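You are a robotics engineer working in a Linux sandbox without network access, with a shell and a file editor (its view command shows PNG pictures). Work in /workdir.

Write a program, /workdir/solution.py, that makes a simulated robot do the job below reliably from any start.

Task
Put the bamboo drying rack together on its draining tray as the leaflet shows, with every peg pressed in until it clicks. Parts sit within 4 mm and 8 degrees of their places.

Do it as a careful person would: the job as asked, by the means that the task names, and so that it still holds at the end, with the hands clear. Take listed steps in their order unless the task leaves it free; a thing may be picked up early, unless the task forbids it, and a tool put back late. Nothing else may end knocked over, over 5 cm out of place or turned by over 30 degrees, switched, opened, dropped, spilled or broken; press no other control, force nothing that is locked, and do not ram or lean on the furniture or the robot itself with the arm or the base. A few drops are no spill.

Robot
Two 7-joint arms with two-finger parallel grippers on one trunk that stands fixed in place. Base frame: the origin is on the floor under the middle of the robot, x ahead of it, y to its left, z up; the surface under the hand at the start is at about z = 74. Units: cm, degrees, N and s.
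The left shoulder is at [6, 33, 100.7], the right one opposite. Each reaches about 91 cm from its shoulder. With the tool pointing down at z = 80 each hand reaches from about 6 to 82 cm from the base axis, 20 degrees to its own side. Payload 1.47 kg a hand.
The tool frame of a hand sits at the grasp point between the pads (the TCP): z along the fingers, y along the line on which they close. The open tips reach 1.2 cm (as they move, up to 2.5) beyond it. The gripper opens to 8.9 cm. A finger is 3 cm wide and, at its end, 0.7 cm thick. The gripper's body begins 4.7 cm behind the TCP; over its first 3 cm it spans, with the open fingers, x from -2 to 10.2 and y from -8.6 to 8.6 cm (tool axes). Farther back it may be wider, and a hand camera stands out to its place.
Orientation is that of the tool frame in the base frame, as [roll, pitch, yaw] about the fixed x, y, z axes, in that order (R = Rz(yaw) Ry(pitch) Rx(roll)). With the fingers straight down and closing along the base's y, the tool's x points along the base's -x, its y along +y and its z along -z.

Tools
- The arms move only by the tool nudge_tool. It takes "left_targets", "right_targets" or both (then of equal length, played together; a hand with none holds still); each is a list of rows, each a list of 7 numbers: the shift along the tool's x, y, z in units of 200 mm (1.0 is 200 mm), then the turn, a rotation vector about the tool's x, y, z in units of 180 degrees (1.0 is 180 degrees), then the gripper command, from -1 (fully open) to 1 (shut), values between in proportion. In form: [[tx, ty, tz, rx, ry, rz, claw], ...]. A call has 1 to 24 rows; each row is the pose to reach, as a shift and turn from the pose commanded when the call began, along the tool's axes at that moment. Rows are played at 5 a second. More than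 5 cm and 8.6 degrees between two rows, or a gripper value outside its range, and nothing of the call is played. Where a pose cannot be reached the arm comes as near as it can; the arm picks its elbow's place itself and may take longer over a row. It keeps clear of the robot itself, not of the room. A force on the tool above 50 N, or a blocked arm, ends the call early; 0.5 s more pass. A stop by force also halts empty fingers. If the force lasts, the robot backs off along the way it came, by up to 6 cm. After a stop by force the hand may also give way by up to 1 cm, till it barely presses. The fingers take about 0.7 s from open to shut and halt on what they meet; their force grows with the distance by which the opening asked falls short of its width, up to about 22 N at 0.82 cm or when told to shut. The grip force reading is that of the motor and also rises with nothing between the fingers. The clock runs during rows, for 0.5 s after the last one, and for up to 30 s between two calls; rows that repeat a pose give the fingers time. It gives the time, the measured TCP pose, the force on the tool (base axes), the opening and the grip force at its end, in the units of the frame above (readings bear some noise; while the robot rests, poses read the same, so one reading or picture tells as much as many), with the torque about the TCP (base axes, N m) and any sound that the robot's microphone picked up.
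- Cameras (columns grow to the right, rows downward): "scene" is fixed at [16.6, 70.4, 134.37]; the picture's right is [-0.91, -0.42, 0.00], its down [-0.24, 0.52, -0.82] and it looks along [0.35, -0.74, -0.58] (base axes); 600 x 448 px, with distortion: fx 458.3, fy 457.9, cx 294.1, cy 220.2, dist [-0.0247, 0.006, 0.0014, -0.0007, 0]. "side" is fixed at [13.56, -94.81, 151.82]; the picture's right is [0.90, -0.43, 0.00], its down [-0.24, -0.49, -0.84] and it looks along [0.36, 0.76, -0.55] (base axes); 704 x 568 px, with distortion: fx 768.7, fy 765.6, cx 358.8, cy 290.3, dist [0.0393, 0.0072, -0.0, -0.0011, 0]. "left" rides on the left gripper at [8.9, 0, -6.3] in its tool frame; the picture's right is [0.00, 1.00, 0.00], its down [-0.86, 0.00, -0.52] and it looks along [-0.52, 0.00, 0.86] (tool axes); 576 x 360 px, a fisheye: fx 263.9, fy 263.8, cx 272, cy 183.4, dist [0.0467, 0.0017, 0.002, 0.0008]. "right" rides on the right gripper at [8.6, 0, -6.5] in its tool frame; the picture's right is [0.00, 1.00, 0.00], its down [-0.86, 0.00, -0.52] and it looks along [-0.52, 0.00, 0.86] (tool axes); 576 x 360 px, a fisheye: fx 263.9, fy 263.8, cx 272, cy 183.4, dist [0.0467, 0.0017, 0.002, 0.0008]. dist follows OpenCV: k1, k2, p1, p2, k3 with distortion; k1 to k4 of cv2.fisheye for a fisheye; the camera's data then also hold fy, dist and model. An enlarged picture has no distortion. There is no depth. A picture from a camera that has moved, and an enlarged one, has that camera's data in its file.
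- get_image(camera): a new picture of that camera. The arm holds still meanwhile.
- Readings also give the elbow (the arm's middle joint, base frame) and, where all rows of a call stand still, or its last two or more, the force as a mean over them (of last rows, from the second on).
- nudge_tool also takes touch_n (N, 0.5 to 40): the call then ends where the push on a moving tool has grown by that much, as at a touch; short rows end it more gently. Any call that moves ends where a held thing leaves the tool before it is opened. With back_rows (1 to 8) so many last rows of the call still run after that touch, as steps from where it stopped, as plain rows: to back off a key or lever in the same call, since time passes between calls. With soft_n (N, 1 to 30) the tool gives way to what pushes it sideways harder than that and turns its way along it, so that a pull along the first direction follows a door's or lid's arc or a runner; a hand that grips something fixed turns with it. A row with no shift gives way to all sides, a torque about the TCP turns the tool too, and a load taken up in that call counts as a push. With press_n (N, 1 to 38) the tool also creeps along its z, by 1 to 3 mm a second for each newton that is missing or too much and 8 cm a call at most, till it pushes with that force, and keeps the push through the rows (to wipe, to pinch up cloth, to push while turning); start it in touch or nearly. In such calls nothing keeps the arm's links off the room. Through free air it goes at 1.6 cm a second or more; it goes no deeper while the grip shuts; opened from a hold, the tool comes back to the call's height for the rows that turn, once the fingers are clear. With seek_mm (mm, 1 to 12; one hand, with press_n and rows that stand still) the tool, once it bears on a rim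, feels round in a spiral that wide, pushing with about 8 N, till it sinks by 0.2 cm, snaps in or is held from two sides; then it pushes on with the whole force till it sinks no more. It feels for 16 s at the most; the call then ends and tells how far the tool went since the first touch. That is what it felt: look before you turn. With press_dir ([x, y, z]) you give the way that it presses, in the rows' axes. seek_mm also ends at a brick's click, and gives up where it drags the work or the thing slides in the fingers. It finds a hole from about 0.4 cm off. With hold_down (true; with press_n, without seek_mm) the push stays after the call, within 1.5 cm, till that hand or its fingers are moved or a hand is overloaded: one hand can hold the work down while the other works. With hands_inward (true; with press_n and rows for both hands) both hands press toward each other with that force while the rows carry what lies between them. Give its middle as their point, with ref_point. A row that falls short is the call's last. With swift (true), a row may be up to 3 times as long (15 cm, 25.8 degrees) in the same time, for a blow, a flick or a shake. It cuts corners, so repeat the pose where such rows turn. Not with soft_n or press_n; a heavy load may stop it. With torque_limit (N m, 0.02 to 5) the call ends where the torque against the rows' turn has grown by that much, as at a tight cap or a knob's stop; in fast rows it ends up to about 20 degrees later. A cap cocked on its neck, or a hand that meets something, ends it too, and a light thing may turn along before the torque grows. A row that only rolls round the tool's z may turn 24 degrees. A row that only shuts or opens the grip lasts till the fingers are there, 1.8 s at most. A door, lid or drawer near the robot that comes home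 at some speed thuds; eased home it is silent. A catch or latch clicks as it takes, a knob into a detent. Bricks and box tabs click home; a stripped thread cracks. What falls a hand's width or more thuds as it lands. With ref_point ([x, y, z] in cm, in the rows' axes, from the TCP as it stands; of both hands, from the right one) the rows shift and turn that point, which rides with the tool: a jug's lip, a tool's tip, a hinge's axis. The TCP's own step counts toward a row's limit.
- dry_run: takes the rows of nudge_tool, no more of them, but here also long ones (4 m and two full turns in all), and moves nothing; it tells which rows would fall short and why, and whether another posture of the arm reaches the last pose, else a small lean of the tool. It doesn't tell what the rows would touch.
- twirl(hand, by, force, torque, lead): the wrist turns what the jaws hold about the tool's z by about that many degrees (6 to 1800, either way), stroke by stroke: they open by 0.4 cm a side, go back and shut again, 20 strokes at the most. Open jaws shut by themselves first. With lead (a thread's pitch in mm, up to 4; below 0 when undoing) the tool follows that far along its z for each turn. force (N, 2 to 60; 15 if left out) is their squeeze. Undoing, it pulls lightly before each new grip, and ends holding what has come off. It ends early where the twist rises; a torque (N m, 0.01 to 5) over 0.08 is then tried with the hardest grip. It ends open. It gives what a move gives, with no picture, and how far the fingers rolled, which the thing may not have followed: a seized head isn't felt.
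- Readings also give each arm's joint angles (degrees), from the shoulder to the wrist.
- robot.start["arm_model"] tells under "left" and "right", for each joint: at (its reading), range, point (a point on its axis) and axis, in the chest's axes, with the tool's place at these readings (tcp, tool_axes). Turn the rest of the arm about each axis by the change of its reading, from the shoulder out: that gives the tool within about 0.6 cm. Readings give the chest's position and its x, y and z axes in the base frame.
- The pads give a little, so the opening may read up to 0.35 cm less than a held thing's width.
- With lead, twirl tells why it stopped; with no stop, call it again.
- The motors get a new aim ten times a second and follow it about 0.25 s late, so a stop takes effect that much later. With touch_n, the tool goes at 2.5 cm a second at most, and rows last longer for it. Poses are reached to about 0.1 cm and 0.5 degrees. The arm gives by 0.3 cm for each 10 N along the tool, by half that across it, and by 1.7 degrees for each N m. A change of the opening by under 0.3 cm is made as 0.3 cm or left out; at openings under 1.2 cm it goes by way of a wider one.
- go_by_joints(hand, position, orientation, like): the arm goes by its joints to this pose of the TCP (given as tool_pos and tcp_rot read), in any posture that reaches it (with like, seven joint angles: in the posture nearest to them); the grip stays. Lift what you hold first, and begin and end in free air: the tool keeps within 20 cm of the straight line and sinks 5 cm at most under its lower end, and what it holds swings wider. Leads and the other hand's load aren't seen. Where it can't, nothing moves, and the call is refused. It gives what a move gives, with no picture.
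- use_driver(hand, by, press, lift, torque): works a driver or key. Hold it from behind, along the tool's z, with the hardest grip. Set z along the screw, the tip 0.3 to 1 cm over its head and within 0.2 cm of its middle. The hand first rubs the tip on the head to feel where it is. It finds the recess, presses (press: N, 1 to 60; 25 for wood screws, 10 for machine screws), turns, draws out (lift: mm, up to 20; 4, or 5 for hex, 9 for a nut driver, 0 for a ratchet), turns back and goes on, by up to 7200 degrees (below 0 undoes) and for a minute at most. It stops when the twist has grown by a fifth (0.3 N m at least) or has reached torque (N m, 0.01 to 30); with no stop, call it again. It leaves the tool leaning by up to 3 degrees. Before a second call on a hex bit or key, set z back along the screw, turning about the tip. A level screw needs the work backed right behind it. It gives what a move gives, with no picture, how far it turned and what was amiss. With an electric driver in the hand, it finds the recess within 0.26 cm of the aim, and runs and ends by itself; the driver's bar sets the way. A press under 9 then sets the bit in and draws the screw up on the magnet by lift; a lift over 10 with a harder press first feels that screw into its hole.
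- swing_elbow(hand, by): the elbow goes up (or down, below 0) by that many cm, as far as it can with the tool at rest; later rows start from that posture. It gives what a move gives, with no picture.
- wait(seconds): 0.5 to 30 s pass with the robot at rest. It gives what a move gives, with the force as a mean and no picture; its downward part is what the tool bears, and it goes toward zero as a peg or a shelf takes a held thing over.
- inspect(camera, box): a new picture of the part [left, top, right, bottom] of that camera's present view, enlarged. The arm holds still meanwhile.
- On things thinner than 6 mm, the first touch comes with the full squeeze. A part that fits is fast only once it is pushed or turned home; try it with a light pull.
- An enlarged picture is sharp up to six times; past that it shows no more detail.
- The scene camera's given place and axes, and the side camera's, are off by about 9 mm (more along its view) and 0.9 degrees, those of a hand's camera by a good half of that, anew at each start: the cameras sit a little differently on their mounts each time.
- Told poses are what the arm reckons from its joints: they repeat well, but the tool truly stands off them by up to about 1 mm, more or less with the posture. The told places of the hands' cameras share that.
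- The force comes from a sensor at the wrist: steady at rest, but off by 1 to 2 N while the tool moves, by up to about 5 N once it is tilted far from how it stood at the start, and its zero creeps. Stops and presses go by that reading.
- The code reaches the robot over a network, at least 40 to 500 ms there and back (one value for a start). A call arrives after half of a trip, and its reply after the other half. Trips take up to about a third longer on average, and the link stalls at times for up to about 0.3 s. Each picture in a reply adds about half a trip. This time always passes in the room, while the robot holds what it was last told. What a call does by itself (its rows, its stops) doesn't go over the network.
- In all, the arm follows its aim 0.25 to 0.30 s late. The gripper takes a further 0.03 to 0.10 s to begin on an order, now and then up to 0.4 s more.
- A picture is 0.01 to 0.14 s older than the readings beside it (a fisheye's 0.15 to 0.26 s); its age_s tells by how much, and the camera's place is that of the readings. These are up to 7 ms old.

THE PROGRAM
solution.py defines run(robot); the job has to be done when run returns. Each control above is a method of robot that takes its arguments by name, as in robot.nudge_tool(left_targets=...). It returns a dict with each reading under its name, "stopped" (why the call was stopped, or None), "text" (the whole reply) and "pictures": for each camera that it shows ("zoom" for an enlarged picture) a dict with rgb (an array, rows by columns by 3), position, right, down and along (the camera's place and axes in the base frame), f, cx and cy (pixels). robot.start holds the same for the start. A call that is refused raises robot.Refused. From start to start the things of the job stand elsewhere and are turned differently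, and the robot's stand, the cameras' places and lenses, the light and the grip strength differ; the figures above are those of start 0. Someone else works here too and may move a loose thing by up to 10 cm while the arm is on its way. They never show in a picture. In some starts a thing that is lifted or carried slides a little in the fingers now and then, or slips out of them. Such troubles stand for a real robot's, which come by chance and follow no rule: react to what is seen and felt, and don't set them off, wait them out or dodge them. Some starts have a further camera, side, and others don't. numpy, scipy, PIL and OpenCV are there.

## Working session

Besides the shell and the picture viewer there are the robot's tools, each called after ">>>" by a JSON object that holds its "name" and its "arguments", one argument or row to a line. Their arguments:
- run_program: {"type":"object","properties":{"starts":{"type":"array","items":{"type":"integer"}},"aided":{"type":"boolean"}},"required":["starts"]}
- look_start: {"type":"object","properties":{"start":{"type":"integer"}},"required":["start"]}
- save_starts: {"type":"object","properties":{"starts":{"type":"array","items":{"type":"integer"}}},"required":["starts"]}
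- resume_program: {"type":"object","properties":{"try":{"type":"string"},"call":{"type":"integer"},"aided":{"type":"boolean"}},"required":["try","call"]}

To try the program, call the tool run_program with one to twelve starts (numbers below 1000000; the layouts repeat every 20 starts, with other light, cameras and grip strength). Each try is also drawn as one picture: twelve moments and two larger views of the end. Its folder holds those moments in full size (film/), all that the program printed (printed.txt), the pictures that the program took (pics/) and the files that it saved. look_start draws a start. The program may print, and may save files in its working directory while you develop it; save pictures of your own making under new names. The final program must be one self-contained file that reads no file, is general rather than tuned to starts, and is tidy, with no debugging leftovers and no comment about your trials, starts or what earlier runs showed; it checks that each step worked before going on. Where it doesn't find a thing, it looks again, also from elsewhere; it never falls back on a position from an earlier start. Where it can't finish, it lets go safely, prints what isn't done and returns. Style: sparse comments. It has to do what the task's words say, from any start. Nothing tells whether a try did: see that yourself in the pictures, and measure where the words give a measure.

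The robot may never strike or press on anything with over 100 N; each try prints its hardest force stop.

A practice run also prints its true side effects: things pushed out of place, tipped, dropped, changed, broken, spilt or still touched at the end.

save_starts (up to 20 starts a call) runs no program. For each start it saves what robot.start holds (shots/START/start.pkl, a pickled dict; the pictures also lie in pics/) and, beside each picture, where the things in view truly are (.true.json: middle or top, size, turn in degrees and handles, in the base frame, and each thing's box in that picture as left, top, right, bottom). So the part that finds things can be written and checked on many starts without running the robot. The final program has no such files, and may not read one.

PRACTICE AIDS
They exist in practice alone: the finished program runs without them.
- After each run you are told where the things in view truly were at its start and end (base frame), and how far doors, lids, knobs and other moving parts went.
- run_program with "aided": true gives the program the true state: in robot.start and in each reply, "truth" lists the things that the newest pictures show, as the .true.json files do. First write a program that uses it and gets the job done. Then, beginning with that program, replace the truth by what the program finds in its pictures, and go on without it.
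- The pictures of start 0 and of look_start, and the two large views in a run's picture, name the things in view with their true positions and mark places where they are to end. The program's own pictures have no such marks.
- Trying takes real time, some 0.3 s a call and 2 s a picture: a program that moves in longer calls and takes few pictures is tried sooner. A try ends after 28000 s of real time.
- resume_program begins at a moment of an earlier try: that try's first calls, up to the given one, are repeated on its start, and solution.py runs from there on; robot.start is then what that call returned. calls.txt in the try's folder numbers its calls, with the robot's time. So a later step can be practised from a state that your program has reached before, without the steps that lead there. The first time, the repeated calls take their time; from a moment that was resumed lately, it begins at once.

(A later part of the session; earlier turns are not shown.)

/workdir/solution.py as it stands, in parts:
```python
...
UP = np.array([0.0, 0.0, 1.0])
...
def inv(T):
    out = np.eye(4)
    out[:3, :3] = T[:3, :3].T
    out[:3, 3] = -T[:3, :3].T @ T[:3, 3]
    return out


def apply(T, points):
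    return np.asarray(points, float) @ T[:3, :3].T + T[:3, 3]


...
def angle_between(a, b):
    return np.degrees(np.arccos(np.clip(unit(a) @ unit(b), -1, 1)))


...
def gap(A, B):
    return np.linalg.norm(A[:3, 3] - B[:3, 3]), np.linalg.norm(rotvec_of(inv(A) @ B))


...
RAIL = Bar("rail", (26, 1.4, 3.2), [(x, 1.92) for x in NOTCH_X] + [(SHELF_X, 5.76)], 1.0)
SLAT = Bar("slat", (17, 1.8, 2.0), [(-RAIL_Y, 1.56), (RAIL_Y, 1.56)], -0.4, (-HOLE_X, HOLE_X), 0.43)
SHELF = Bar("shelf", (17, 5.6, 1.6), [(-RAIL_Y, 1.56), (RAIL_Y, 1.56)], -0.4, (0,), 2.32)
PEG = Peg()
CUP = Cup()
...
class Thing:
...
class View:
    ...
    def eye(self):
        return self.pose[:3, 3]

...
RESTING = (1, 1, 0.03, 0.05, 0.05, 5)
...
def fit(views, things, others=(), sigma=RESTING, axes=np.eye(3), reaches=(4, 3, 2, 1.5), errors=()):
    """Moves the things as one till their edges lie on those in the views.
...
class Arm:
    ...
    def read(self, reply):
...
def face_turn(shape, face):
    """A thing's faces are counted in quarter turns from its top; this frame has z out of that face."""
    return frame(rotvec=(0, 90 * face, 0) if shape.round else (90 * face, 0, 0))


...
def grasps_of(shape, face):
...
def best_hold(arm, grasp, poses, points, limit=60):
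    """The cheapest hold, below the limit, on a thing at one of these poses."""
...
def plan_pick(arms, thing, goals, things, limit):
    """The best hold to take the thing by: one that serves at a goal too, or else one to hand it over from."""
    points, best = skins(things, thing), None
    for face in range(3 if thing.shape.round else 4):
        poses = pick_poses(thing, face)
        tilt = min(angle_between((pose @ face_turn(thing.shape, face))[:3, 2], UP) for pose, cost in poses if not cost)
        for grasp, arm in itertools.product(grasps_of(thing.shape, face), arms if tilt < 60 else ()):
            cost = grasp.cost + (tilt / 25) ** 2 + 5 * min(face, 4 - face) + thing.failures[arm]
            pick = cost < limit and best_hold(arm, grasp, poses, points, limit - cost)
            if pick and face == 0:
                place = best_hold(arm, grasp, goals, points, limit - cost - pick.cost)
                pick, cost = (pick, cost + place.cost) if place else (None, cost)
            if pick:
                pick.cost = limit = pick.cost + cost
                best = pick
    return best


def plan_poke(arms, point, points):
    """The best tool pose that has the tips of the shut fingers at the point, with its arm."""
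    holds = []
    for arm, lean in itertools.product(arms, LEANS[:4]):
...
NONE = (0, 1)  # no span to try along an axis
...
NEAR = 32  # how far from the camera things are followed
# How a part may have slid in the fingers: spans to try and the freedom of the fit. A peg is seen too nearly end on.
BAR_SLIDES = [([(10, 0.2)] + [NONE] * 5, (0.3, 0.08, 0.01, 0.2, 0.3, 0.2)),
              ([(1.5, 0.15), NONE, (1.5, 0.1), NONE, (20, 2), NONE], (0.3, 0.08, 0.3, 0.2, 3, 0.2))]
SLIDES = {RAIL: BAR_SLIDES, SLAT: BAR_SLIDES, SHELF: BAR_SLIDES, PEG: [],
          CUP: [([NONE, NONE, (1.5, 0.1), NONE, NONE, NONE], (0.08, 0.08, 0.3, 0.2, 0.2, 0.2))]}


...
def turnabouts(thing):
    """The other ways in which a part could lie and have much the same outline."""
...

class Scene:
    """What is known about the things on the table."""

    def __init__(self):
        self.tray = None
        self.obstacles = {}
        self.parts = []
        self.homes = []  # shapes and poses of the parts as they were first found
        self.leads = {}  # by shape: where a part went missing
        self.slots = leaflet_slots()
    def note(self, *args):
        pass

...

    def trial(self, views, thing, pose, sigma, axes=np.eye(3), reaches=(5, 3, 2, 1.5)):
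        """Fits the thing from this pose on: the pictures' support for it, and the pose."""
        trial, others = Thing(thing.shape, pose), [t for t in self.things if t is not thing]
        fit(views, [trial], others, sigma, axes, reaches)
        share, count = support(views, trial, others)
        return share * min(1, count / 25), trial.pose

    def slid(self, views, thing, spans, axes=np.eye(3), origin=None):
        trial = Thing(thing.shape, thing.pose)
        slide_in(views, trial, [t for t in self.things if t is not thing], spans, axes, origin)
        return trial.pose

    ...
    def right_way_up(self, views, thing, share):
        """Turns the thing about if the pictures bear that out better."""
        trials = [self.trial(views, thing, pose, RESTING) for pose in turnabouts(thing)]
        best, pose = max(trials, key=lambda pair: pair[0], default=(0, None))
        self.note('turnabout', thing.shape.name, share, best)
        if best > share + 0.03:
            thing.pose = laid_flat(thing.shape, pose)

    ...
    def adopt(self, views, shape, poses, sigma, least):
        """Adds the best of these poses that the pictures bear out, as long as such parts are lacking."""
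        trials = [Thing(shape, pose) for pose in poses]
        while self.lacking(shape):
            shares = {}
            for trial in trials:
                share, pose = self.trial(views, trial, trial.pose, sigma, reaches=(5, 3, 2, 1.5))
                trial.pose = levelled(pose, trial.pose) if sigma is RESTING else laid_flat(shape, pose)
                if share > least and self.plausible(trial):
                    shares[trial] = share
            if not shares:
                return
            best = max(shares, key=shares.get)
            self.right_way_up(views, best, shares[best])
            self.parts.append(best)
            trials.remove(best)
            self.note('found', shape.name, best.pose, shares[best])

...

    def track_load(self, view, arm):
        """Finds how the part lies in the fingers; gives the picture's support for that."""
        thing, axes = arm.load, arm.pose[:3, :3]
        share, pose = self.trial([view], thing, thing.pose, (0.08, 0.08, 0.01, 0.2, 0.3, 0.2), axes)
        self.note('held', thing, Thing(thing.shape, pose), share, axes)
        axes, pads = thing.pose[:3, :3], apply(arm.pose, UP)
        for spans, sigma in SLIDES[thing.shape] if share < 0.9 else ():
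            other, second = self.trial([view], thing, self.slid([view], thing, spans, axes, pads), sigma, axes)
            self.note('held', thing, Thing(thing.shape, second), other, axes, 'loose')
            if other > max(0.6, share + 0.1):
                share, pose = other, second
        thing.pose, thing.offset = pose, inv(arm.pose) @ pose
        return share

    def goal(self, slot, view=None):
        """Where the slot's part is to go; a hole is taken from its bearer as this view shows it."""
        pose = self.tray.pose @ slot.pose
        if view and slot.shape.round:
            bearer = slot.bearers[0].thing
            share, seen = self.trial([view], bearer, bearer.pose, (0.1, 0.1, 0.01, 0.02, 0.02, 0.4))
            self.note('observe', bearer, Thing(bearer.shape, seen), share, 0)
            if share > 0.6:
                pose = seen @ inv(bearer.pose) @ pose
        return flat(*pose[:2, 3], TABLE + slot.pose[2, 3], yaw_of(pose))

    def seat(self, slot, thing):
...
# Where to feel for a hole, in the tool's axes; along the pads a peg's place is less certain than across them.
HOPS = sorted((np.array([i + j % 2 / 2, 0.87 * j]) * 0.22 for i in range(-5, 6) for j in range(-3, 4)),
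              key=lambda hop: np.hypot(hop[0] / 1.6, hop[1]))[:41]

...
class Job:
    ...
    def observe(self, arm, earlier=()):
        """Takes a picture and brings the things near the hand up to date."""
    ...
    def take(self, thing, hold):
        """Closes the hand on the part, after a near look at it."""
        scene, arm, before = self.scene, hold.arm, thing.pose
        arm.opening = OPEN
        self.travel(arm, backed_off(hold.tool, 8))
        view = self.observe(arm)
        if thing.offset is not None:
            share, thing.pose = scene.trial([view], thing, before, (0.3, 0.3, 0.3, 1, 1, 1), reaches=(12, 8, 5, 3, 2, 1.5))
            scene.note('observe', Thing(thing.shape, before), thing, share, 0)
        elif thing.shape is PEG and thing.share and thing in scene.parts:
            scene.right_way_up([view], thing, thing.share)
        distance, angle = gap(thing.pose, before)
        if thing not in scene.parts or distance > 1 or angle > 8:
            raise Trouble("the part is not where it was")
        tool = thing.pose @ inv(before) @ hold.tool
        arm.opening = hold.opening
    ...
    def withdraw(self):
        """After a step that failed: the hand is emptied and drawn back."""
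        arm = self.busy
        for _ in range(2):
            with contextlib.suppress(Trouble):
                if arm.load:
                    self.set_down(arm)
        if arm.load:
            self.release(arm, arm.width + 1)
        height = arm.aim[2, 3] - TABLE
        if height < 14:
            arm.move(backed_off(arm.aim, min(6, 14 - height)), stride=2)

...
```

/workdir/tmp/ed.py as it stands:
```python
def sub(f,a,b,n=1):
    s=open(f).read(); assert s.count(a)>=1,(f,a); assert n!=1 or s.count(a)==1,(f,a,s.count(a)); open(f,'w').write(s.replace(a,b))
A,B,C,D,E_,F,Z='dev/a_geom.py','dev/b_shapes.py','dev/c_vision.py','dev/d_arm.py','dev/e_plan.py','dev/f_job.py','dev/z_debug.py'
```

```bash
cd /workdir && rm -rf tmp/dev_v5 && cp -r dev tmp/dev_v5 && python - <<'E'
exec(open('tmp/ed.py').read())
sub(E_,'''        tilt = min(angle_between((pose @ face_turn(thing.shape, face))[:3, 2], UP) for pose, cost in poses if not cost)
        for grasp, arm in itertools.product(grasps_of(thing.shape, face), arms if tilt < 60 else ()):
            cost = grasp.cost + (tilt / 25) ** 2 + 5 * min(face, 4 - face) + thing.failures[arm]
            pick = cost < limit and best_hold(arm, grasp, poses, points, limit - cost)
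            if pick and face == 0:
                place = best_hold(arm, grasp, goals, points, limit - cost - pick.cost)
                pick, cost = (pick, cost + place.cost) if place else (None, cost)
            if pick:
                pick.cost = limit = pick.cost + cost
                best = pick
    return best
''','''        tilt = min(angle_between((pose @ face_turn(thing.shape, face))[:3, 2], UP) for pose, cost in poses if not cost)
        if tilt > 60:
            continue
        for grasp, arm in itertools.product(grasps_of(thing.shape, face), arms):
            cost = grasp.cost + (tilt / 25) ** 2 + 5 * min(face, 4 - face) + thing.failures[arm]
            pick = best_hold(arm, grasp, poses, points, limit - cost) if cost < limit else None
            if pick is None:
                continue
            pick.cost += cost
            if face == 0:
                place = best_hold(arm, grasp, goals, points, limit - pick.cost)
                pick.cost += place.cost if place else np.inf
            if pick.cost < limit:
                best, limit = pick, pick.cost
    return best
''')
sub(E_,'''# How a part may have slid in the fingers: spans to try and the freedom of the fit. A peg is seen too nearly end on.
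BAR_SLIDES = [([(10, 0.2)] + [NONE] * 5, (0.3, 0.08, 0.01, 0.2, 0.3, 0.2)),
              ([(1.5, 0.15), NONE, (1.5, 0.1), NONE, (20, 2), NONE], (0.3, 0.08, 0.3, 0.2, 3, 0.2))]
SLIDES = {RAIL: BAR_SLIDES, SLAT: BAR_SLIDES, SHELF: BAR_SLIDES, PEG: [],
          CUP: [([NONE, NONE, (1.5, 0.1), NONE, NONE, NONE], (0.08, 0.08, 0.3, 0.2, 0.2, 0.2))]}
''','''NARROW, WIDE = (5, 3, 2, 1.5), (12, 8, 5, 3, 2, 1.5)  # how many pixels away edges are sought, round by round
GRIPPED = (0.08, 0.1, 0.01, 0.2, 0.3, 0.5)
# How a part may have slid in the fingers: the spans to try and the freedom of the fit.
BAR_SLIDE = [(1.5, 0.15), NONE, (1.5, 0.1), NONE, (20, 2), NONE], (0.3, 0.1, 0.3, 0.2, 3, 0.5)
CUP_SLIDE = [NONE, NONE, (1.5, 0.1), NONE, NONE, NONE], (0.08, 0.08, 0.3, 0.2, 0.2, 0.2)
''')
sub(E_,'axes=np.eye(3), reaches=(5, 3, 2, 1.5)):','axes=np.eye(3), reaches=NARROW):')
sub(E_,'self.trial(views, trial, trial.pose, sigma, reaches=(5, 3, 2, 1.5))','self.trial(views, trial, trial.pose, sigma)')
sub(F,'reaches=(12, 8, 5, 3, 2, 1.5))','reaches=WIDE)')
s=open(E_).read(); i=s.index('    def track_load'); j=s.index('    def goal(')
s=s[:i]+'''    def track_load(self, view, arm):
        """Finds how the part lies in the fingers; gives the picture's support for that."""
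        thing = arm.load
        reaches = NARROW if thing.shape.round else WIDE
        share, pose = self.trial([view], thing, thing.pose, GRIPPED, arm.pose[:3, :3], reaches)
        self.note('held', thing, Thing(thing.shape, pose), share, arm.pose[:3, :3])
        if share < 0.9 and thing.shape is not PEG:  # a peg is seen too nearly end on
            spans, sigma = CUP_SLIDE if thing.shape is CUP else BAR_SLIDE
            axes = thing.pose[:3, :3]
            starts = thing.pose, self.slid([view], thing, spans, axes, apply(arm.pose, UP))
            other, second = best_of(self.trial([view], thing, start, sigma, axes, reaches) for start in starts)
            self.note('held', thing, Thing(thing.shape, second), other, axes, 'loose')
            if other > max(0.6, share + 0.15):
                share, pose = other, second
        thing.pose, thing.offset = pose, inv(arm.pose) @ pose
        return share

    def held_amiss(self, view, bar):
        """Whether the picture shows the bar elsewhere in the fingers than where they were aimed."""
        axes = bar.pose[:3, :3]
        share, pose = self.trial([view], bar, self.slid([view], bar, [(10, 0.2)] + [NONE] * 5, axes), GRIPPED, axes)
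        self.note('amiss', bar.share, share, gap(pose, bar.pose)[0])
        return bar.share < 0.5 or (share > bar.share + 0.15 and gap(pose, bar.pose)[0] > 1.5)

'''+s[j:]
open(E_,'w').write(s)
sub(E_,'''class Scene:
''','''def best_of(trials):
    return max(trials, key=lambda trial: trial[0], default=(0, None))


class Scene:
''')
sub(E_,'''        trials = [self.trial(views, thing, pose, RESTING) for pose in turnabouts(thing)]
        best, pose = max(trials, key=lambda pair: pair[0], default=(0, None))
''','''        best, pose = best_of(self.trial(views, thing, pose, RESTING) for pose in turnabouts(thing))
''')
sub(F,'''        self.observe(arm)
        if not thing.shape.round and (thing.share < 0.5 or gap(thing.pose, thing.origin)[0] > 1.5):
''','''        view = self.observe(arm)
        if not thing.shape.round and self.scene.held_amiss(view, thing):
''')
sub(F,'''HOPS = sorted((np.array([i + j % 2 / 2, 0.87 * j]) * 0.22 for i in range(-5, 6) for j in range(-3, 4)),
              key=lambda hop: np.hypot(hop[0] / 1.6, hop[1]))[:41]''','''HOPS = sorted((np.array([i + j % 2 / 2, 0.87 * j]) * 0.18 for i in range(-5, 6) for j in range(-3, 4)),
              key=lambda hop: np.hypot((hop[0] - 0.07) / 1.6, hop[1]))[:43]''')
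sub(F,'''        arm = self.busy
        for _ in range(2):
''','''        arm = self.busy
        if arm is None:
            return
        for _ in range(2):
''')
E
./build.sh dev/z_debug.py && python -c "
import solution as s,numpy as np; print(np.round(s.HOPS,2).tolist())"
```

```text
[[0.0, 0.0], [0.18, 0.0], [-0.18, 0.0], [0.09, -0.16], [0.09, 0.16], [0.36, 0.0], [-0.09, -0.16], [-0.09, 0.16], [0.27, -0.16], [0.27, 0.16], [-0.27, -0.16], [-0.27, 0.16], [-0.36, 0.0], [0.45, -0.16], [0.45, 0.16], [0.54, 0.0], [0.0, -0.31], [0.0, 0.31], [0.18, -0.31], [0.18, 0.31], [-0.18, -0.31], [-0.18, 0.31], [-0.45, -0.16], [-0.45, 0.16], [0.36, -0.31], [0.36, 0.31], [-0.54, 0.0], [0.63, -0.16], [0.63, 0.16], [0.72, 0.0], [-0.36, -0.31], [-0.36, 0.31], [0.54, -0.31], [0.54, 0.31], [-0.63, -0.16], [-0.63, 0.16], [0.09, -0.47], [0.09, 0.47], [-0.09, -0.47], [-0.09, 0.47], [0.27, -0.47], [0.27, 0.47], [0.81, -0.16]]
```

>>> {"name": "run_program", "arguments": {
  "starts": [210,211,212,213,214,215,216,217,218,219]
}}

```text
start 210: the program ran to its end; ended at 631 s after 290 calls; force stops 0; side effects: none; picture: runs/020_start210/film.png
truly, at the start (base frame, cm): notched rail middle [44.8, -3.9, 75.6], turned -87.0 degrees; notched rail middle [52.0, 0.1, 75.6], turned -94.0 degrees; drilled slat middle [43.6, 28.0, 75.0], turned 4.0 degrees; drilled slat middle [52.2, 31.0, 75.0], turned 159.0 degrees; drilled slat middle [61.0, 26.0, 75.0], turned -164.0 degrees; drilled slat middle [78.6, 28.9, 75.0], turned -175.0 degrees; cup shelf middle [69.5, 29.4, 74.8], turned 6.0 degrees; chopstick cup middle [44.8, -28.5, 79.0], turned 51.0 degrees; bamboo peg middle [53.0, -22.0, 79.1], turned -92.0 degrees; bamboo peg middle [52.9, -26.5, 79.1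], turned -92.0 degrees; bamboo peg middle [57.4, -22.2, 79.1], turned -92.0 degrees; bamboo peg middle [57.3, -26.7, 79.1], turned -92.0 degrees; bamboo peg middle [61.8, -22.4, 79.1], turned -92.0 degrees; bamboo peg middle [61.7, -26.9, 79.1], turned -92.0 degrees; bamboo peg middle [66.2, -22.5, 79.1], turned -92.0 degrees; bamboo peg middle [66.1, -27.0, 79.1], turned -92.0 degrees
truly, at the end (base frame, cm): notched rail middle [71.2, 1.3, 76.0], turned -90.0 degrees; notched rail middle [59.2, 1.3, 76.0], turned -90.0 degrees; drilled slat middle [65.1, 3.1, 77.2], turned 90.0 degrees; drilled slat middle [65.1, 7.5, 77.2], turned 90.0 degrees; drilled slat middle [65.2, 11.9, 77.2], turned -90.0 degrees; drilled slat middle [65.2, -1.3, 77.2], turned -90.0 degrees; cup shelf middle [65.2, -7.5, 77.0], turned 90.0 degrees; chopstick cup middle [65.2, -7.5, 79.4], turned 68.0 degrees; bamboo peg middle [68.2, 11.9, 81.5], turned -38.0 degrees; bamboo peg middle [62.2, 11.9, 81.5], turned -2.0 degrees; bamboo peg middle [68.1, 3.1, 81.5], turned -13.0 degrees; bamboo peg middle [62.1, 3.1, 81.5], turned -72.0 degrees; bamboo peg middle [68.2, -1.3, 81.6], turned -51.0 degrees; bamboo peg middle [62.2, -1.3, 81.5], turned -62.0 degrees; bamboo peg middle [68.1, 7.5, 81.5], turned -38.0 degrees; bamboo peg middle [62.1, 7.5, 81.5], turned -38.0 degrees
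The rack is assembled.
real 1042s 0 troubles

start 211: the program ran to its end; ended at 652 s after 298 calls; force stops 0; side effects: none; picture: runs/020_start211/film.png
truly, at the start (base frame, cm): notched rail middle [48.9, 3.8, 75.6], turned -91.0 degrees; notched rail middle [57.2, 2.7, 75.6], turned -91.0 degrees; drilled slat middle [50.4, 33.8, 75.0], turned -178.0 degrees; drilled slat middle [55.5, 29.3, 75.0], turned -9.0 degrees; drilled slat middle [61.6, 35.9, 75.0], turned -6.0 degrees; drilled slat middle [71.3, 32.3, 75.0], turned -9.0 degrees; cup shelf middle [79.9, 32.8, 74.8], turned -178.0 degrees; chopstick cup middle [75.9, -16.2, 79.0], turned 115.0 degrees; bamboo peg middle [48.9, -16.8, 79.1], turned -81.0 degrees; bamboo peg middle [49.6, -21.2, 79.1], turned -81.0 degrees; bamboo peg middle [53.3, -16.1, 79.1], turned -81.0 degrees; bamboo peg middle [54.0, -20.5, 79.1], turned -81.0 degrees; bamboo peg middle [57.6, -15.4, 79.1], turned -81.0 degrees; bamboo peg middle [58.3, -19.9, 79.1], turned -81.0 degrees; bamboo peg middle [62.0, -14.7, 79.1], turned -81.0 degrees; bamboo peg middle [62.7, -19.2, 79.1], turned -81.0 degrees
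truly, at the end (base frame, cm): notched rail middle [76.1, 6.5, 76.0], turned -91.0 degrees; notched rail middle [64.1, 6.6, 76.0], turned -90.0 degrees; drilled slat middle [70.1, 4.0, 77.2], turned -91.0 degrees; drilled slat middle [70.1, 8.4, 77.2], turned -91.0 degrees; drilled slat middle [70.1, 17.2, 77.2], turned -91.0 degrees; drilled slat middle [70.1, 12.8, 77.2], turned -91.0 degrees; cup shelf middle [70.0, -2.3, 77.0], turned -91.0 degrees; chopstick cup middle [70.0, -2.2, 79.4], turned 133.0 degrees; bamboo peg middle [67.1, 4.0, 81.5], turned -17.0 degrees; bamboo peg middle [73.1, 3.9, 81.5], turned -51.0 degrees; bamboo peg middle [73.1, 12.7, 81.5], turned -2.0 degrees; bamboo peg middle [67.1, 8.4, 81.5], turned -52.0 degrees; bamboo peg middle [67.1, 17.2, 81.5], turned -99.0 degrees; bamboo peg middle [73.1, 8.3, 81.5], turned -40.0 degrees; bamboo peg middle [73.1, 17.2, 81.5], turned -76.0 degrees; bamboo peg middle [67.1, 12.8, 81.5], turned -16.0 degrees
The rack is assembled.
real 1028s 0 troubles

start 212: the program ran to its end; ended at 660 s after 285 calls; force stops 0; side effects: none; picture: runs/020_start212/film.png
truly, at the start (base frame, cm): notched rail middle [45.1, 6.3, 75.6], turned -90.0 degrees; notched rail middle [48.3, 7.4, 75.6], turned 89.0 degrees; drilled slat middle [41.5, 24.3, 75.0], turned -179.0 degrees; drilled slat middle [48.7, 31.6, 75.0], turned 5.0 degrees; drilled slat middle [56.7, 35.1, 75.0], turned -177.0 degrees; drilled slat middle [63.5, 35.4, 75.0], turned -10.0 degrees; cup shelf middle [80.2, 29.3, 74.8], turned -172.0 degrees; chopstick cup middle [68.2, -15.5, 79.0], turned 2.0 degrees; bamboo peg middle [47.9, -15.2, 79.1], turned -118.0 degrees; bamboo peg middle [45.8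, -19.1, 79.1], turned -118.0 degrees; bamboo peg middle [51.8, -17.2, 79.1], turned -118.0 degrees; bamboo peg middle [49.7, -21.2, 79.1], turned -118.0 degrees; bamboo peg middle [55.7, -19.3, 79.1], turned -118.0 degrees; bamboo peg middle [53.6, -23.3, 79.1], turned -118.0 degrees; bamboo peg middle [59.6, -21.4, 79.1], turned -118.0 degrees; bamboo peg middle [57.5, -25.3, 79.1], turned -118.0 degrees
truly, at the end (base frame, cm): notched rail middle [71.2, 6.3, 76.0], turned -90.0 degrees; notched rail middle [59.2, 6.3, 76.0], turned -90.0 degrees; drilled slat middle [65.2, 16.9, 77.2], turned -90.0 degrees; drilled slat middle [65.1, 8.1, 77.2], turned 90.0 degrees; drilled slat middle [65.1, 3.7, 77.2], turned -90.0 degrees; drilled slat middle [65.2, 12.5, 77.2], turned -90.0 degrees; cup shelf middle [65.3, -2.5, 77.0], turned -90.0 degrees; chopstick cup middle [65.4, -2.4, 79.4], turned 67.0 degrees; bamboo peg middle [68.1, 8.1, 81.5], turned -65.0 degrees; bamboo peg middle [62.2, 12.5, 81.5], turned -76.0 degrees; bamboo peg middle [68.1, 3.7, 81.5], turned -89.0 degrees; bamboo peg middle [62.1, 3.7, 81.5], turned -90.0 degrees; bamboo peg middle [62.2, 16.9, 81.5], turned -40.0 degrees; bamboo peg middle [68.2, 12.5, 81.5], turned -63.0 degrees; bamboo peg middle [62.1, 8.1, 81.5], turned -66.0 degrees; bamboo peg middle [68.2, 16.9, 81.5], turned -40.0 degrees
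The rack is assembled.
real 1109s 0 troubles

start 213: the program ran to its end; ended at 783 s after 344 calls; force stops 0; side effects: none; picture: runs/020_start213/film.png
truly, at the start (base frame, cm): notched rail middle [44.8, -3.8, 75.6], turned -93.0 degrees; notched rail middle [52.9, -2.6, 75.6], turned -90.0 degrees; drilled slat middle [44.0, 20.7, 75.0], turned -6.0 degrees; drilled slat middle [49.1, 20.6, 75.0], turned 0.0 degrees; drilled slat middle [78.3, 13.7, 75.0], turned -3.0 degrees; drilled slat middle [59.6, 27.7, 75.0], turned -142.0 degrees; cup shelf middle [70.9, 29.2, 74.8], turned 0.0 degrees; chopstick cup middle [73.4, -19.0, 79.0], turned 25.0 degrees; bamboo peg middle [46.8, -21.3, 79.1], turned -95.0 degrees; bamboo peg middle [46.4, -25.8, 79.1], turned -95.0 degrees; bamboo peg middle [51.2, -21.7, 79.1], turned -95.0 degrees; bamboo peg middle [50.8, -26.2, 79.1], turned -95.0 degrees; bamboo peg middle [55.6, -22.1, 79.1], turned -95.0 degrees; bamboo peg middle [55.2, -26.6, 79.1], turned -95.0 degrees; bamboo peg middle [60.0, -22.5, 79.1], turned -95.0 degrees; bamboo peg middle [59.6, -27.0, 79.1], turned -95.0 degrees
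truly, at the end (base frame, cm): notched rail middle [71.2, 1.4, 76.0], turned -90.0 degrees; notched rail middle [59.2, 1.3, 76.0], turned -90.0 degrees; drilled slat middle [65.2, 3.1, 77.2], turned 90.0 degrees; drilled slat middle [65.2, 7.6, 77.2], turned 90.0 degrees; drilled slat middle [65.1, -1.3, 77.2], turned 90.0 degrees; drilled slat middle [65.2, 12.0, 77.2], turned -90.0 degrees; cup shelf middle [65.3, -7.5, 77.0], turned 90.0 degrees; chopstick cup middle [65.4, -7.4, 79.4], turned 20.0 degrees; bamboo peg middle [68.2, 7.6, 81.5], turned -41.0 degrees; bamboo peg middle [62.1, 7.6, 81.5], turned -42.0 degrees; bamboo peg middle [62.2, 12.0, 81.5], turned -6.0 degrees; bamboo peg middle [68.1, -1.2, 81.6], turned -40.0 degrees; bamboo peg middle [68.2, 3.1, 81.5], turned -19.0 degrees; bamboo peg middle [62.1, 3.1, 81.5], turned -79.0 degrees; bamboo peg middle [68.2, 12.0, 81.5], turned -67.0 degrees; bamboo peg middle [62.1, -1.3, 81.5], turned 168.0 degrees
The rack is assembled.
real 1207s 1 troubles

start 214: the program ran to its end; ended at 659 s after 338 calls; force stops 0; side effects: none; picture: runs/020_start214/film.png
truly, at the start (base frame, cm): notched rail middle [35.6, 1.6, 75.6], turned -88.0 degrees; notched rail middle [40.6, 5.8, 75.6], turned -85.0 degrees; drilled slat middle [34.8, 27.9, 75.0], turned 1.0 degrees; drilled slat middle [40.6, 33.9, 75.0], turned 170.0 degrees; drilled slat middle [46.4, 33.7, 75.0], turned -5.0 degrees; drilled slat middle [70.9, 18.1, 75.0], turned 8.0 degrees; cup shelf middle [56.8, 32.5, 74.8], turned -4.0 degrees; chopstick cup middle [71.9, -20.6, 79.0], turned -93.0 degrees; bamboo peg middle [45.5, -19.8, 79.1], turned -88.0 degrees; bamboo peg middle [45.7, -24.3,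 79.1], turned -88.0 degrees; bamboo peg middle [49.9, -19.6, 79.1], turned -88.0 degrees; bamboo peg middle [50.0, -24.1, 79.1], turned -88.0 degrees; bamboo peg middle [54.3, -19.4, 79.1], turned -88.0 degrees; bamboo peg middle [54.4, -23.9, 79.1], turned -88.0 degrees; bamboo peg middle [58.7, -19.2, 79.1], turned -88.0 degrees; bamboo peg middle [58.8, -23.7, 79.1], turned -88.0 degrees
truly, at the end (base frame, cm): notched rail middle [49.1, 6.6, 76.0], turned -90.0 degrees; notched rail middle [61.1, 6.5, 76.0], turned -90.0 degrees; drilled slat middle [55.1, 8.4, 77.2], turned 90.0 degrees; drilled slat middle [55.2, 12.8, 77.2], turned 90.0 degrees; drilled slat middle [55.1, 4.0, 77.2], turned -90.0 degrees; drilled slat middle [55.1, 17.1, 77.2], turned 90.0 degrees; cup shelf middle [55.0, -2.3, 77.0], turned -91.0 degrees; chopstick cup middle [55.1, -2.1, 79.4], turned -76.0 degrees; bamboo peg middle [58.1, 17.1, 81.6], turned 26.0 degrees; bamboo peg middle [52.1, 17.2, 81.5], turned 63.0 degrees; bamboo peg middle [58.1, 4.0, 81.5], turned -70.0 degrees; bamboo peg middle [52.1, 4.0, 81.5], turned -69.0 degrees; bamboo peg middle [58.2, 12.8, 81.5], turned 39.0 degrees; bamboo peg middle [52.2, 12.8, 81.5], turned -62.0 degrees; bamboo peg middle [58.1, 8.4, 81.5], turned -58.0 degrees; bamboo peg middle [52.1, 8.4, 81.5], turned -48.0 degrees
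The rack is assembled.
real 1106s 0 troubles

start 215: the program ran to its end; ended at 728 s after 282 calls; force stops 0; side effects: none; picture: runs/020_start215/film.png
truly, at the start (base frame, cm): notched rail middle [50.8, -25.2, 75.6], turned -10.0 degrees; notched rail middle [39.0, 5.2, 75.6], turned -94.0 degrees; drilled slat middle [34.2, 33.0, 75.0], turned 1.0 degrees; drilled slat middle [37.9, 30.1, 75.0], turned 1.0 degrees; drilled slat middle [46.5, 36.2, 75.0], turned -174.0 degrees; drilled slat middle [51.0, 31.8, 75.0], turned 1.0 degrees; cup shelf middle [58.2, 32.6, 74.8], turned -180.0 degrees; chopstick cup middle [59.2, -14.3, 79.0], turned 48.0 degrees; bamboo peg middle [34.3, -12.7, 79.1], turned -96.0 degrees; bamboo peg middle [33.8, -17.2, 79.1], turned -96.0 degrees; bamboo peg middle [38.7, -13.2, 79.1], turned -96.0 degrees; bamboo peg middle [38.2, -17.7, 79.1], turned -96.0 degrees; bamboo peg middle [43.1, -13.7, 79.1], turned -96.0 degrees; bamboo peg middle [42.6, -18.2, 79.1], turned -96.0 degrees; bamboo peg middle [47.4, -14.2, 79.1], turned -96.0 degrees; bamboo peg middle [46.9, -18.7, 79.1], turned -96.0 degrees
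truly, at the end (base frame, cm): notched rail middle [49.1, 6.5, 76.0], turned -90.0 degrees; notched rail middle [61.1, 6.4, 76.0], turned -90.0 degrees; drilled slat middle [55.1, 3.9, 77.2], turned 90.0 degrees; drilled slat middle [55.1, 8.3, 77.2], turned 90.0 degrees; drilled slat middle [55.2, 17.1, 77.2], turned 90.0 degrees; drilled slat middle [55.1, 12.7, 77.2], turned 90.0 degrees; cup shelf middle [55.1, -2.4, 77.0], turned 90.0 degrees; chopstick cup middle [55.2, -2.3, 79.4], turned 66.0 degrees; bamboo peg middle [52.1, 3.9, 81.5], turned -104.0 degrees; bamboo peg middle [58.1, 3.9, 81.6], turned -90.0 degrees; bamboo peg middle [52.1, 12.7, 81.5], turned -78.0 degrees; bamboo peg middle [58.1, 12.7, 81.5], turned 17.0 degrees; bamboo peg middle [52.2, 17.1, 81.5], turned 42.0 degrees; bamboo peg middle [52.0, 8.3, 81.5], turned -78.0 degrees; bamboo peg middle [58.2, 17.1, 81.5], turned 17.0 degrees; bamboo peg middle [58.1, 8.3, 81.5], turned -78.0 degrees
The rack is assembled.
real 1103s 0 troubles

start 216: the program ran to its end; ended at 3463 s after 800 calls; force stops 0; side effects: none; picture: runs/020_start216/film.png
truly, at the start (base frame, cm): notched rail middle [34.1, 3.9, 75.6], turned 90.0 degrees; notched rail middle [41.1, 7.4, 75.6], turned -83.0 degrees; drilled slat middle [34.6, 33.7, 75.0], turned -166.0 degrees; drilled slat middle [41.7, 31.4, 75.0], turned -2.0 degrees; drilled slat middle [47.1, 32.7, 75.0], turned 9.0 degrees; drilled slat middle [55.3, 32.0, 75.0], turned -1.0 degrees; cup shelf middle [67.0, 36.0, 74.8], turned 99.0 degrees; chopstick cup middle [62.1, -15.1, 79.0], turned 93.0 degrees; bamboo peg middle [35.8, -14.5, 79.1], turned -108.0 degrees; bamboo peg middle [34.4, -18.7,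 79.1], turned -108.0 degrees; bamboo peg middle [40.0, -15.8, 79.1], turned -108.0 degrees; bamboo peg middle [38.6, -20.1, 79.1], turned -108.0 degrees; bamboo peg middle [44.1, -17.2, 79.1], turned -108.0 degrees; bamboo peg middle [42.8, -21.4, 79.1], turned -108.0 degrees; bamboo peg middle [48.3, -18.5, 79.1], turned -108.0 degrees; bamboo peg middle [47.0, -22.8, 79.1], turned -108.0 degrees
truly, at the end (base frame, cm): notched rail middle [49.1, 6.6, 76.0], turned -90.0 degrees; notched rail middle [61.1, 6.6, 76.0], turned -90.0 degrees; drilled slat middle [55.0, 17.2, 77.2], turned -90.0 degrees; drilled slat middle [55.1, 4.0, 77.2], turned -90.0 degrees; drilled slat middle [55.1, 12.8, 77.2], turned 90.0 degrees; drilled slat middle [55.1, 8.4, 77.2], turned 90.0 degrees; cup shelf middle [67.0, 36.0, 74.8], turned 99.0 degrees; chopstick cup middle [62.1, -15.1, 79.0], turned 93.0 degrees; bamboo peg middle [52.1, 4.1, 81.5], turned -101.0 degrees; bamboo peg middle [58.1, 4.1, 81.5], turned -103.0 degrees; bamboo peg middle [58.1, 8.4, 81.5], turned -92.0 degrees; bamboo peg middle [52.1, 8.4, 81.5], turned -77.0 degrees; bamboo peg middle [58.1, 12.8, 81.5], turned 7.0 degrees; bamboo peg middle [52.1, 12.8, 81.5], turned -89.0 degrees; bamboo peg middle [58.0, 17.2, 81.5], turned 19.0 degrees; bamboo peg middle [52.0, 17.2, 81.5], turned 43.0 degrees
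Not done: cup shelf, cup
real 4373s 7 troubles

start 217: the program ran to its end; ended at 613 s after 273 calls; force stops 0; side effects: none; picture: runs/020_start217/film.png
truly, at the start (base frame, cm): notched rail middle [39.0, -7.9, 75.6], turned -81.0 degrees; notched rail middle [31.7, -2.2, 75.6], turned 93.0 degrees; drilled slat middle [36.4, 20.5, 75.0], turned 1.0 degrees; drilled slat middle [40.8, 16.8, 75.0], turned 5.0 degrees; drilled slat middle [45.3, 21.3, 75.0], turned 2.0 degrees; drilled slat middle [50.4, 19.3, 75.0], turned 1.0 degrees; cup shelf middle [62.7, 21.5, 74.8], turned -88.0 degrees; chopstick cup middle [38.7, -39.5, 79.0], turned -57.0 degrees; bamboo peg middle [36.5, -28.0, 79.1], turned -90.0 degrees; bamboo peg middle [36.5, -32.5, 79.1], turned -90.0 degrees; bamboo peg middle [40.9, -28.0, 79.1], turned -90.0 degrees; bamboo peg middle [40.9, -32.5, 79.1], turned -90.0 degrees; bamboo peg middle [45.3, -28.0, 79.1], turned -90.0 degrees; bamboo peg middle [45.3, -32.5, 79.1], turned -90.0 degrees; bamboo peg middle [49.7, -28.0, 79.1], turned -90.0 degrees; bamboo peg middle [49.7, -32.5, 79.1], turned -90.0 degrees
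truly, at the end (base frame, cm): notched rail middle [61.2, -8.7, 76.0], turned -90.0 degrees; notched rail middle [49.2, -8.7, 76.0], turned -90.0 degrees; drilled slat middle [55.2, -2.5, 77.2], turned 90.0 degrees; drilled slat middle [55.1, 1.9, 77.2], turned 90.0 degrees; drilled slat middle [55.1, -6.9, 77.2], turned 90.0 degrees; drilled slat middle [55.1, -11.3, 77.2], turned 90.0 degrees; cup shelf middle [55.3, -17.5, 77.0], turned -90.0 degrees; chopstick cup middle [55.4, -17.7, 79.4], turned -27.0 degrees; bamboo peg middle [58.2, -2.5, 81.5], turned -60.0 degrees; bamboo peg middle [52.1, -11.3, 81.5], turned -73.0 degrees; bamboo peg middle [58.1, -11.3, 81.5], turned -72.0 degrees; bamboo peg middle [58.1, -6.9, 81.5], turned -72.0 degrees; bamboo peg middle [52.2, -2.5, 81.6], turned -60.0 degrees; bamboo peg middle [52.1, -6.9, 81.5], turned -60.0 degrees; bamboo peg middle [58.1, 1.9, 81.5], turned -60.0 degrees; bamboo peg middle [52.1, 1.9, 81.5], turned -60.0 degrees
The rack is assembled.
real 1001s 0 troubles

start 218: the program ran to its end; ended at 659 s after 335 calls; force stops 0; side effects: none; picture: runs/020_start218/film.png
truly, at the start (base frame, cm): notched rail middle [49.4, -13.3, 75.6], turned -92.0 degrees; notched rail middle [55.1, -9.9, 75.6], turned -82.0 degrees; drilled slat middle [48.1, 21.4, 75.0], turned -4.0 degrees; drilled slat middle [54.0, 19.7, 75.0], turned 2.0 degrees; drilled slat middle [61.2, 17.7, 75.0], turned -8.0 degrees; drilled slat middle [68.2, 17.8, 75.0], turned 169.0 degrees; cup shelf middle [77.7, 17.2, 74.8], turned 12.0 degrees; chopstick cup middle [76.9, -32.3, 79.0], turned 138.0 degrees; bamboo peg middle [51.9, -30.2, 79.1], turned -90.0 degrees; bamboo peg middle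 [51.8, -34.7, 79.1], turned -90.0 degrees; bamboo peg middle [56.3, -30.2, 79.1], turned -90.0 degrees; bamboo peg middle [56.2, -34.7, 79.1], turned -90.0 degrees; bamboo peg middle [60.7, -30.2, 79.1], turned -90.0 degrees; bamboo peg middle [60.6, -34.7, 79.1], turned -90.0 degrees; bamboo peg middle [65.1, -30.3, 79.1], turned -90.0 degrees; bamboo peg middle [65.0, -34.8, 79.1], turned -90.0 degrees
truly, at the end (base frame, cm): notched rail middle [76.2, -8.7, 76.0], turned -90.0 degrees; notched rail middle [64.2, -8.7, 76.0], turned -90.0 degrees; drilled slat middle [70.1, -2.5, 77.2], turned 90.0 degrees; drilled slat middle [70.2, 1.8, 77.2], turned 90.0 degrees; drilled slat middle [70.1, -6.9, 77.2], turned 90.0 degrees; drilled slat middle [70.3, -11.4, 77.2], turned -90.0 degrees; cup shelf middle [70.2, -17.6, 77.0], turned 90.0 degrees; chopstick cup middle [70.3, -17.5, 79.4], turned 95.0 degrees; bamboo peg middle [73.4, -11.4, 81.6], turned -13.0 degrees; bamboo peg middle [67.2, -11.4, 81.5], turned -59.0 degrees; bamboo peg middle [67.3, 1.9, 81.6], turned -2.0 degrees; bamboo peg middle [73.1, -2.5, 81.5], turned -48.0 degrees; bamboo peg middle [73.2, 1.8, 81.5], turned -24.0 degrees; bamboo peg middle [67.1, -6.9, 81.5], turned -73.0 degrees; bamboo peg middle [67.1, -2.5, 81.5], turned -49.0 degrees; bamboo peg middle [73.1, -6.9, 81.5], turned -61.0 degrees
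The rack is assembled.
real 1130s 0 troubles

start 219: the program ran to its end; ended at 3711 s after 810 calls; force stops 0; side effects: none; picture: runs/020_start219/film.png
truly, at the start (base frame, cm): notched rail middle [35.0, -2.6, 75.6], turned 81.0 degrees; notched rail middle [42.3, -4.9, 75.6], turned -89.0 degrees; drilled slat middle [35.8, 21.7, 75.0], turned -166.0 degrees; drilled slat middle [42.3, 21.1, 75.0], turned -2.0 degrees; drilled slat middle [47.8, 21.6, 75.0], turned -1.0 degrees; drilled slat middle [56.9, 22.0, 75.0], turned 168.0 degrees; cup shelf middle [70.8, 27.6, 74.8], turned -99.0 degrees; chopstick cup middle [36.6, -36.0, 79.0], turned 145.0 degrees; bamboo peg middle [38.0, -25.0, 79.1], turned -84.0 degrees; bamboo peg middle [38.5, -29.5, 79.1], turned -84.0 degrees; bamboo peg middle [42.4, -24.5, 79.1], turned -84.0 degrees; bamboo peg middle [42.9, -29.0, 79.1], turned -84.0 degrees; bamboo peg middle [46.8, -24.1, 79.1], turned -84.0 degrees; bamboo peg middle [47.3, -28.5, 79.1], turned -84.0 degrees; bamboo peg middle [51.2, -23.6, 79.1], turned -84.0 degrees; bamboo peg middle [51.6, -28.1, 79.1], turned -84.0 degrees
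truly, at the end (base frame, cm): notched rail middle [49.2, -3.8, 76.0], turned -90.0 degrees; notched rail middle [61.2, -3.8, 76.0], turned -90.0 degrees; drilled slat middle [55.3, 6.8, 77.2], turned -90.0 degrees; drilled slat middle [55.2, 2.4, 77.2], turned 90.0 degrees; drilled slat middle [55.1, -2.0, 77.2], turned 90.0 degrees; drilled slat middle [55.2, -6.3, 77.2], turned -90.0 degrees; cup shelf middle [70.8, 27.6, 74.8], turned -99.0 degrees; chopstick cup middle [36.6, -36.0, 79.0], turned 145.0 degrees; bamboo peg middle [58.1, -2.0, 81.6], turned -66.0 degrees; bamboo peg middle [52.2, -6.3, 81.5], turned -54.0 degrees; bamboo peg middle [52.1, -2.0, 81.5], turned -65.0 degrees; bamboo peg middle [52.2, 2.4, 81.6], turned -53.0 degrees; bamboo peg middle [58.3, 6.8, 81.5], turned 31.0 degrees; bamboo peg middle [58.2, -6.3, 81.6], turned -66.0 degrees; bamboo peg middle [52.2, 6.8, 81.5], turned -54.0 degrees; bamboo peg middle [58.2, 2.5, 81.5], turned -53.0 degrees
Not done: cup shelf, cup
real 4553s 8 troubles
```

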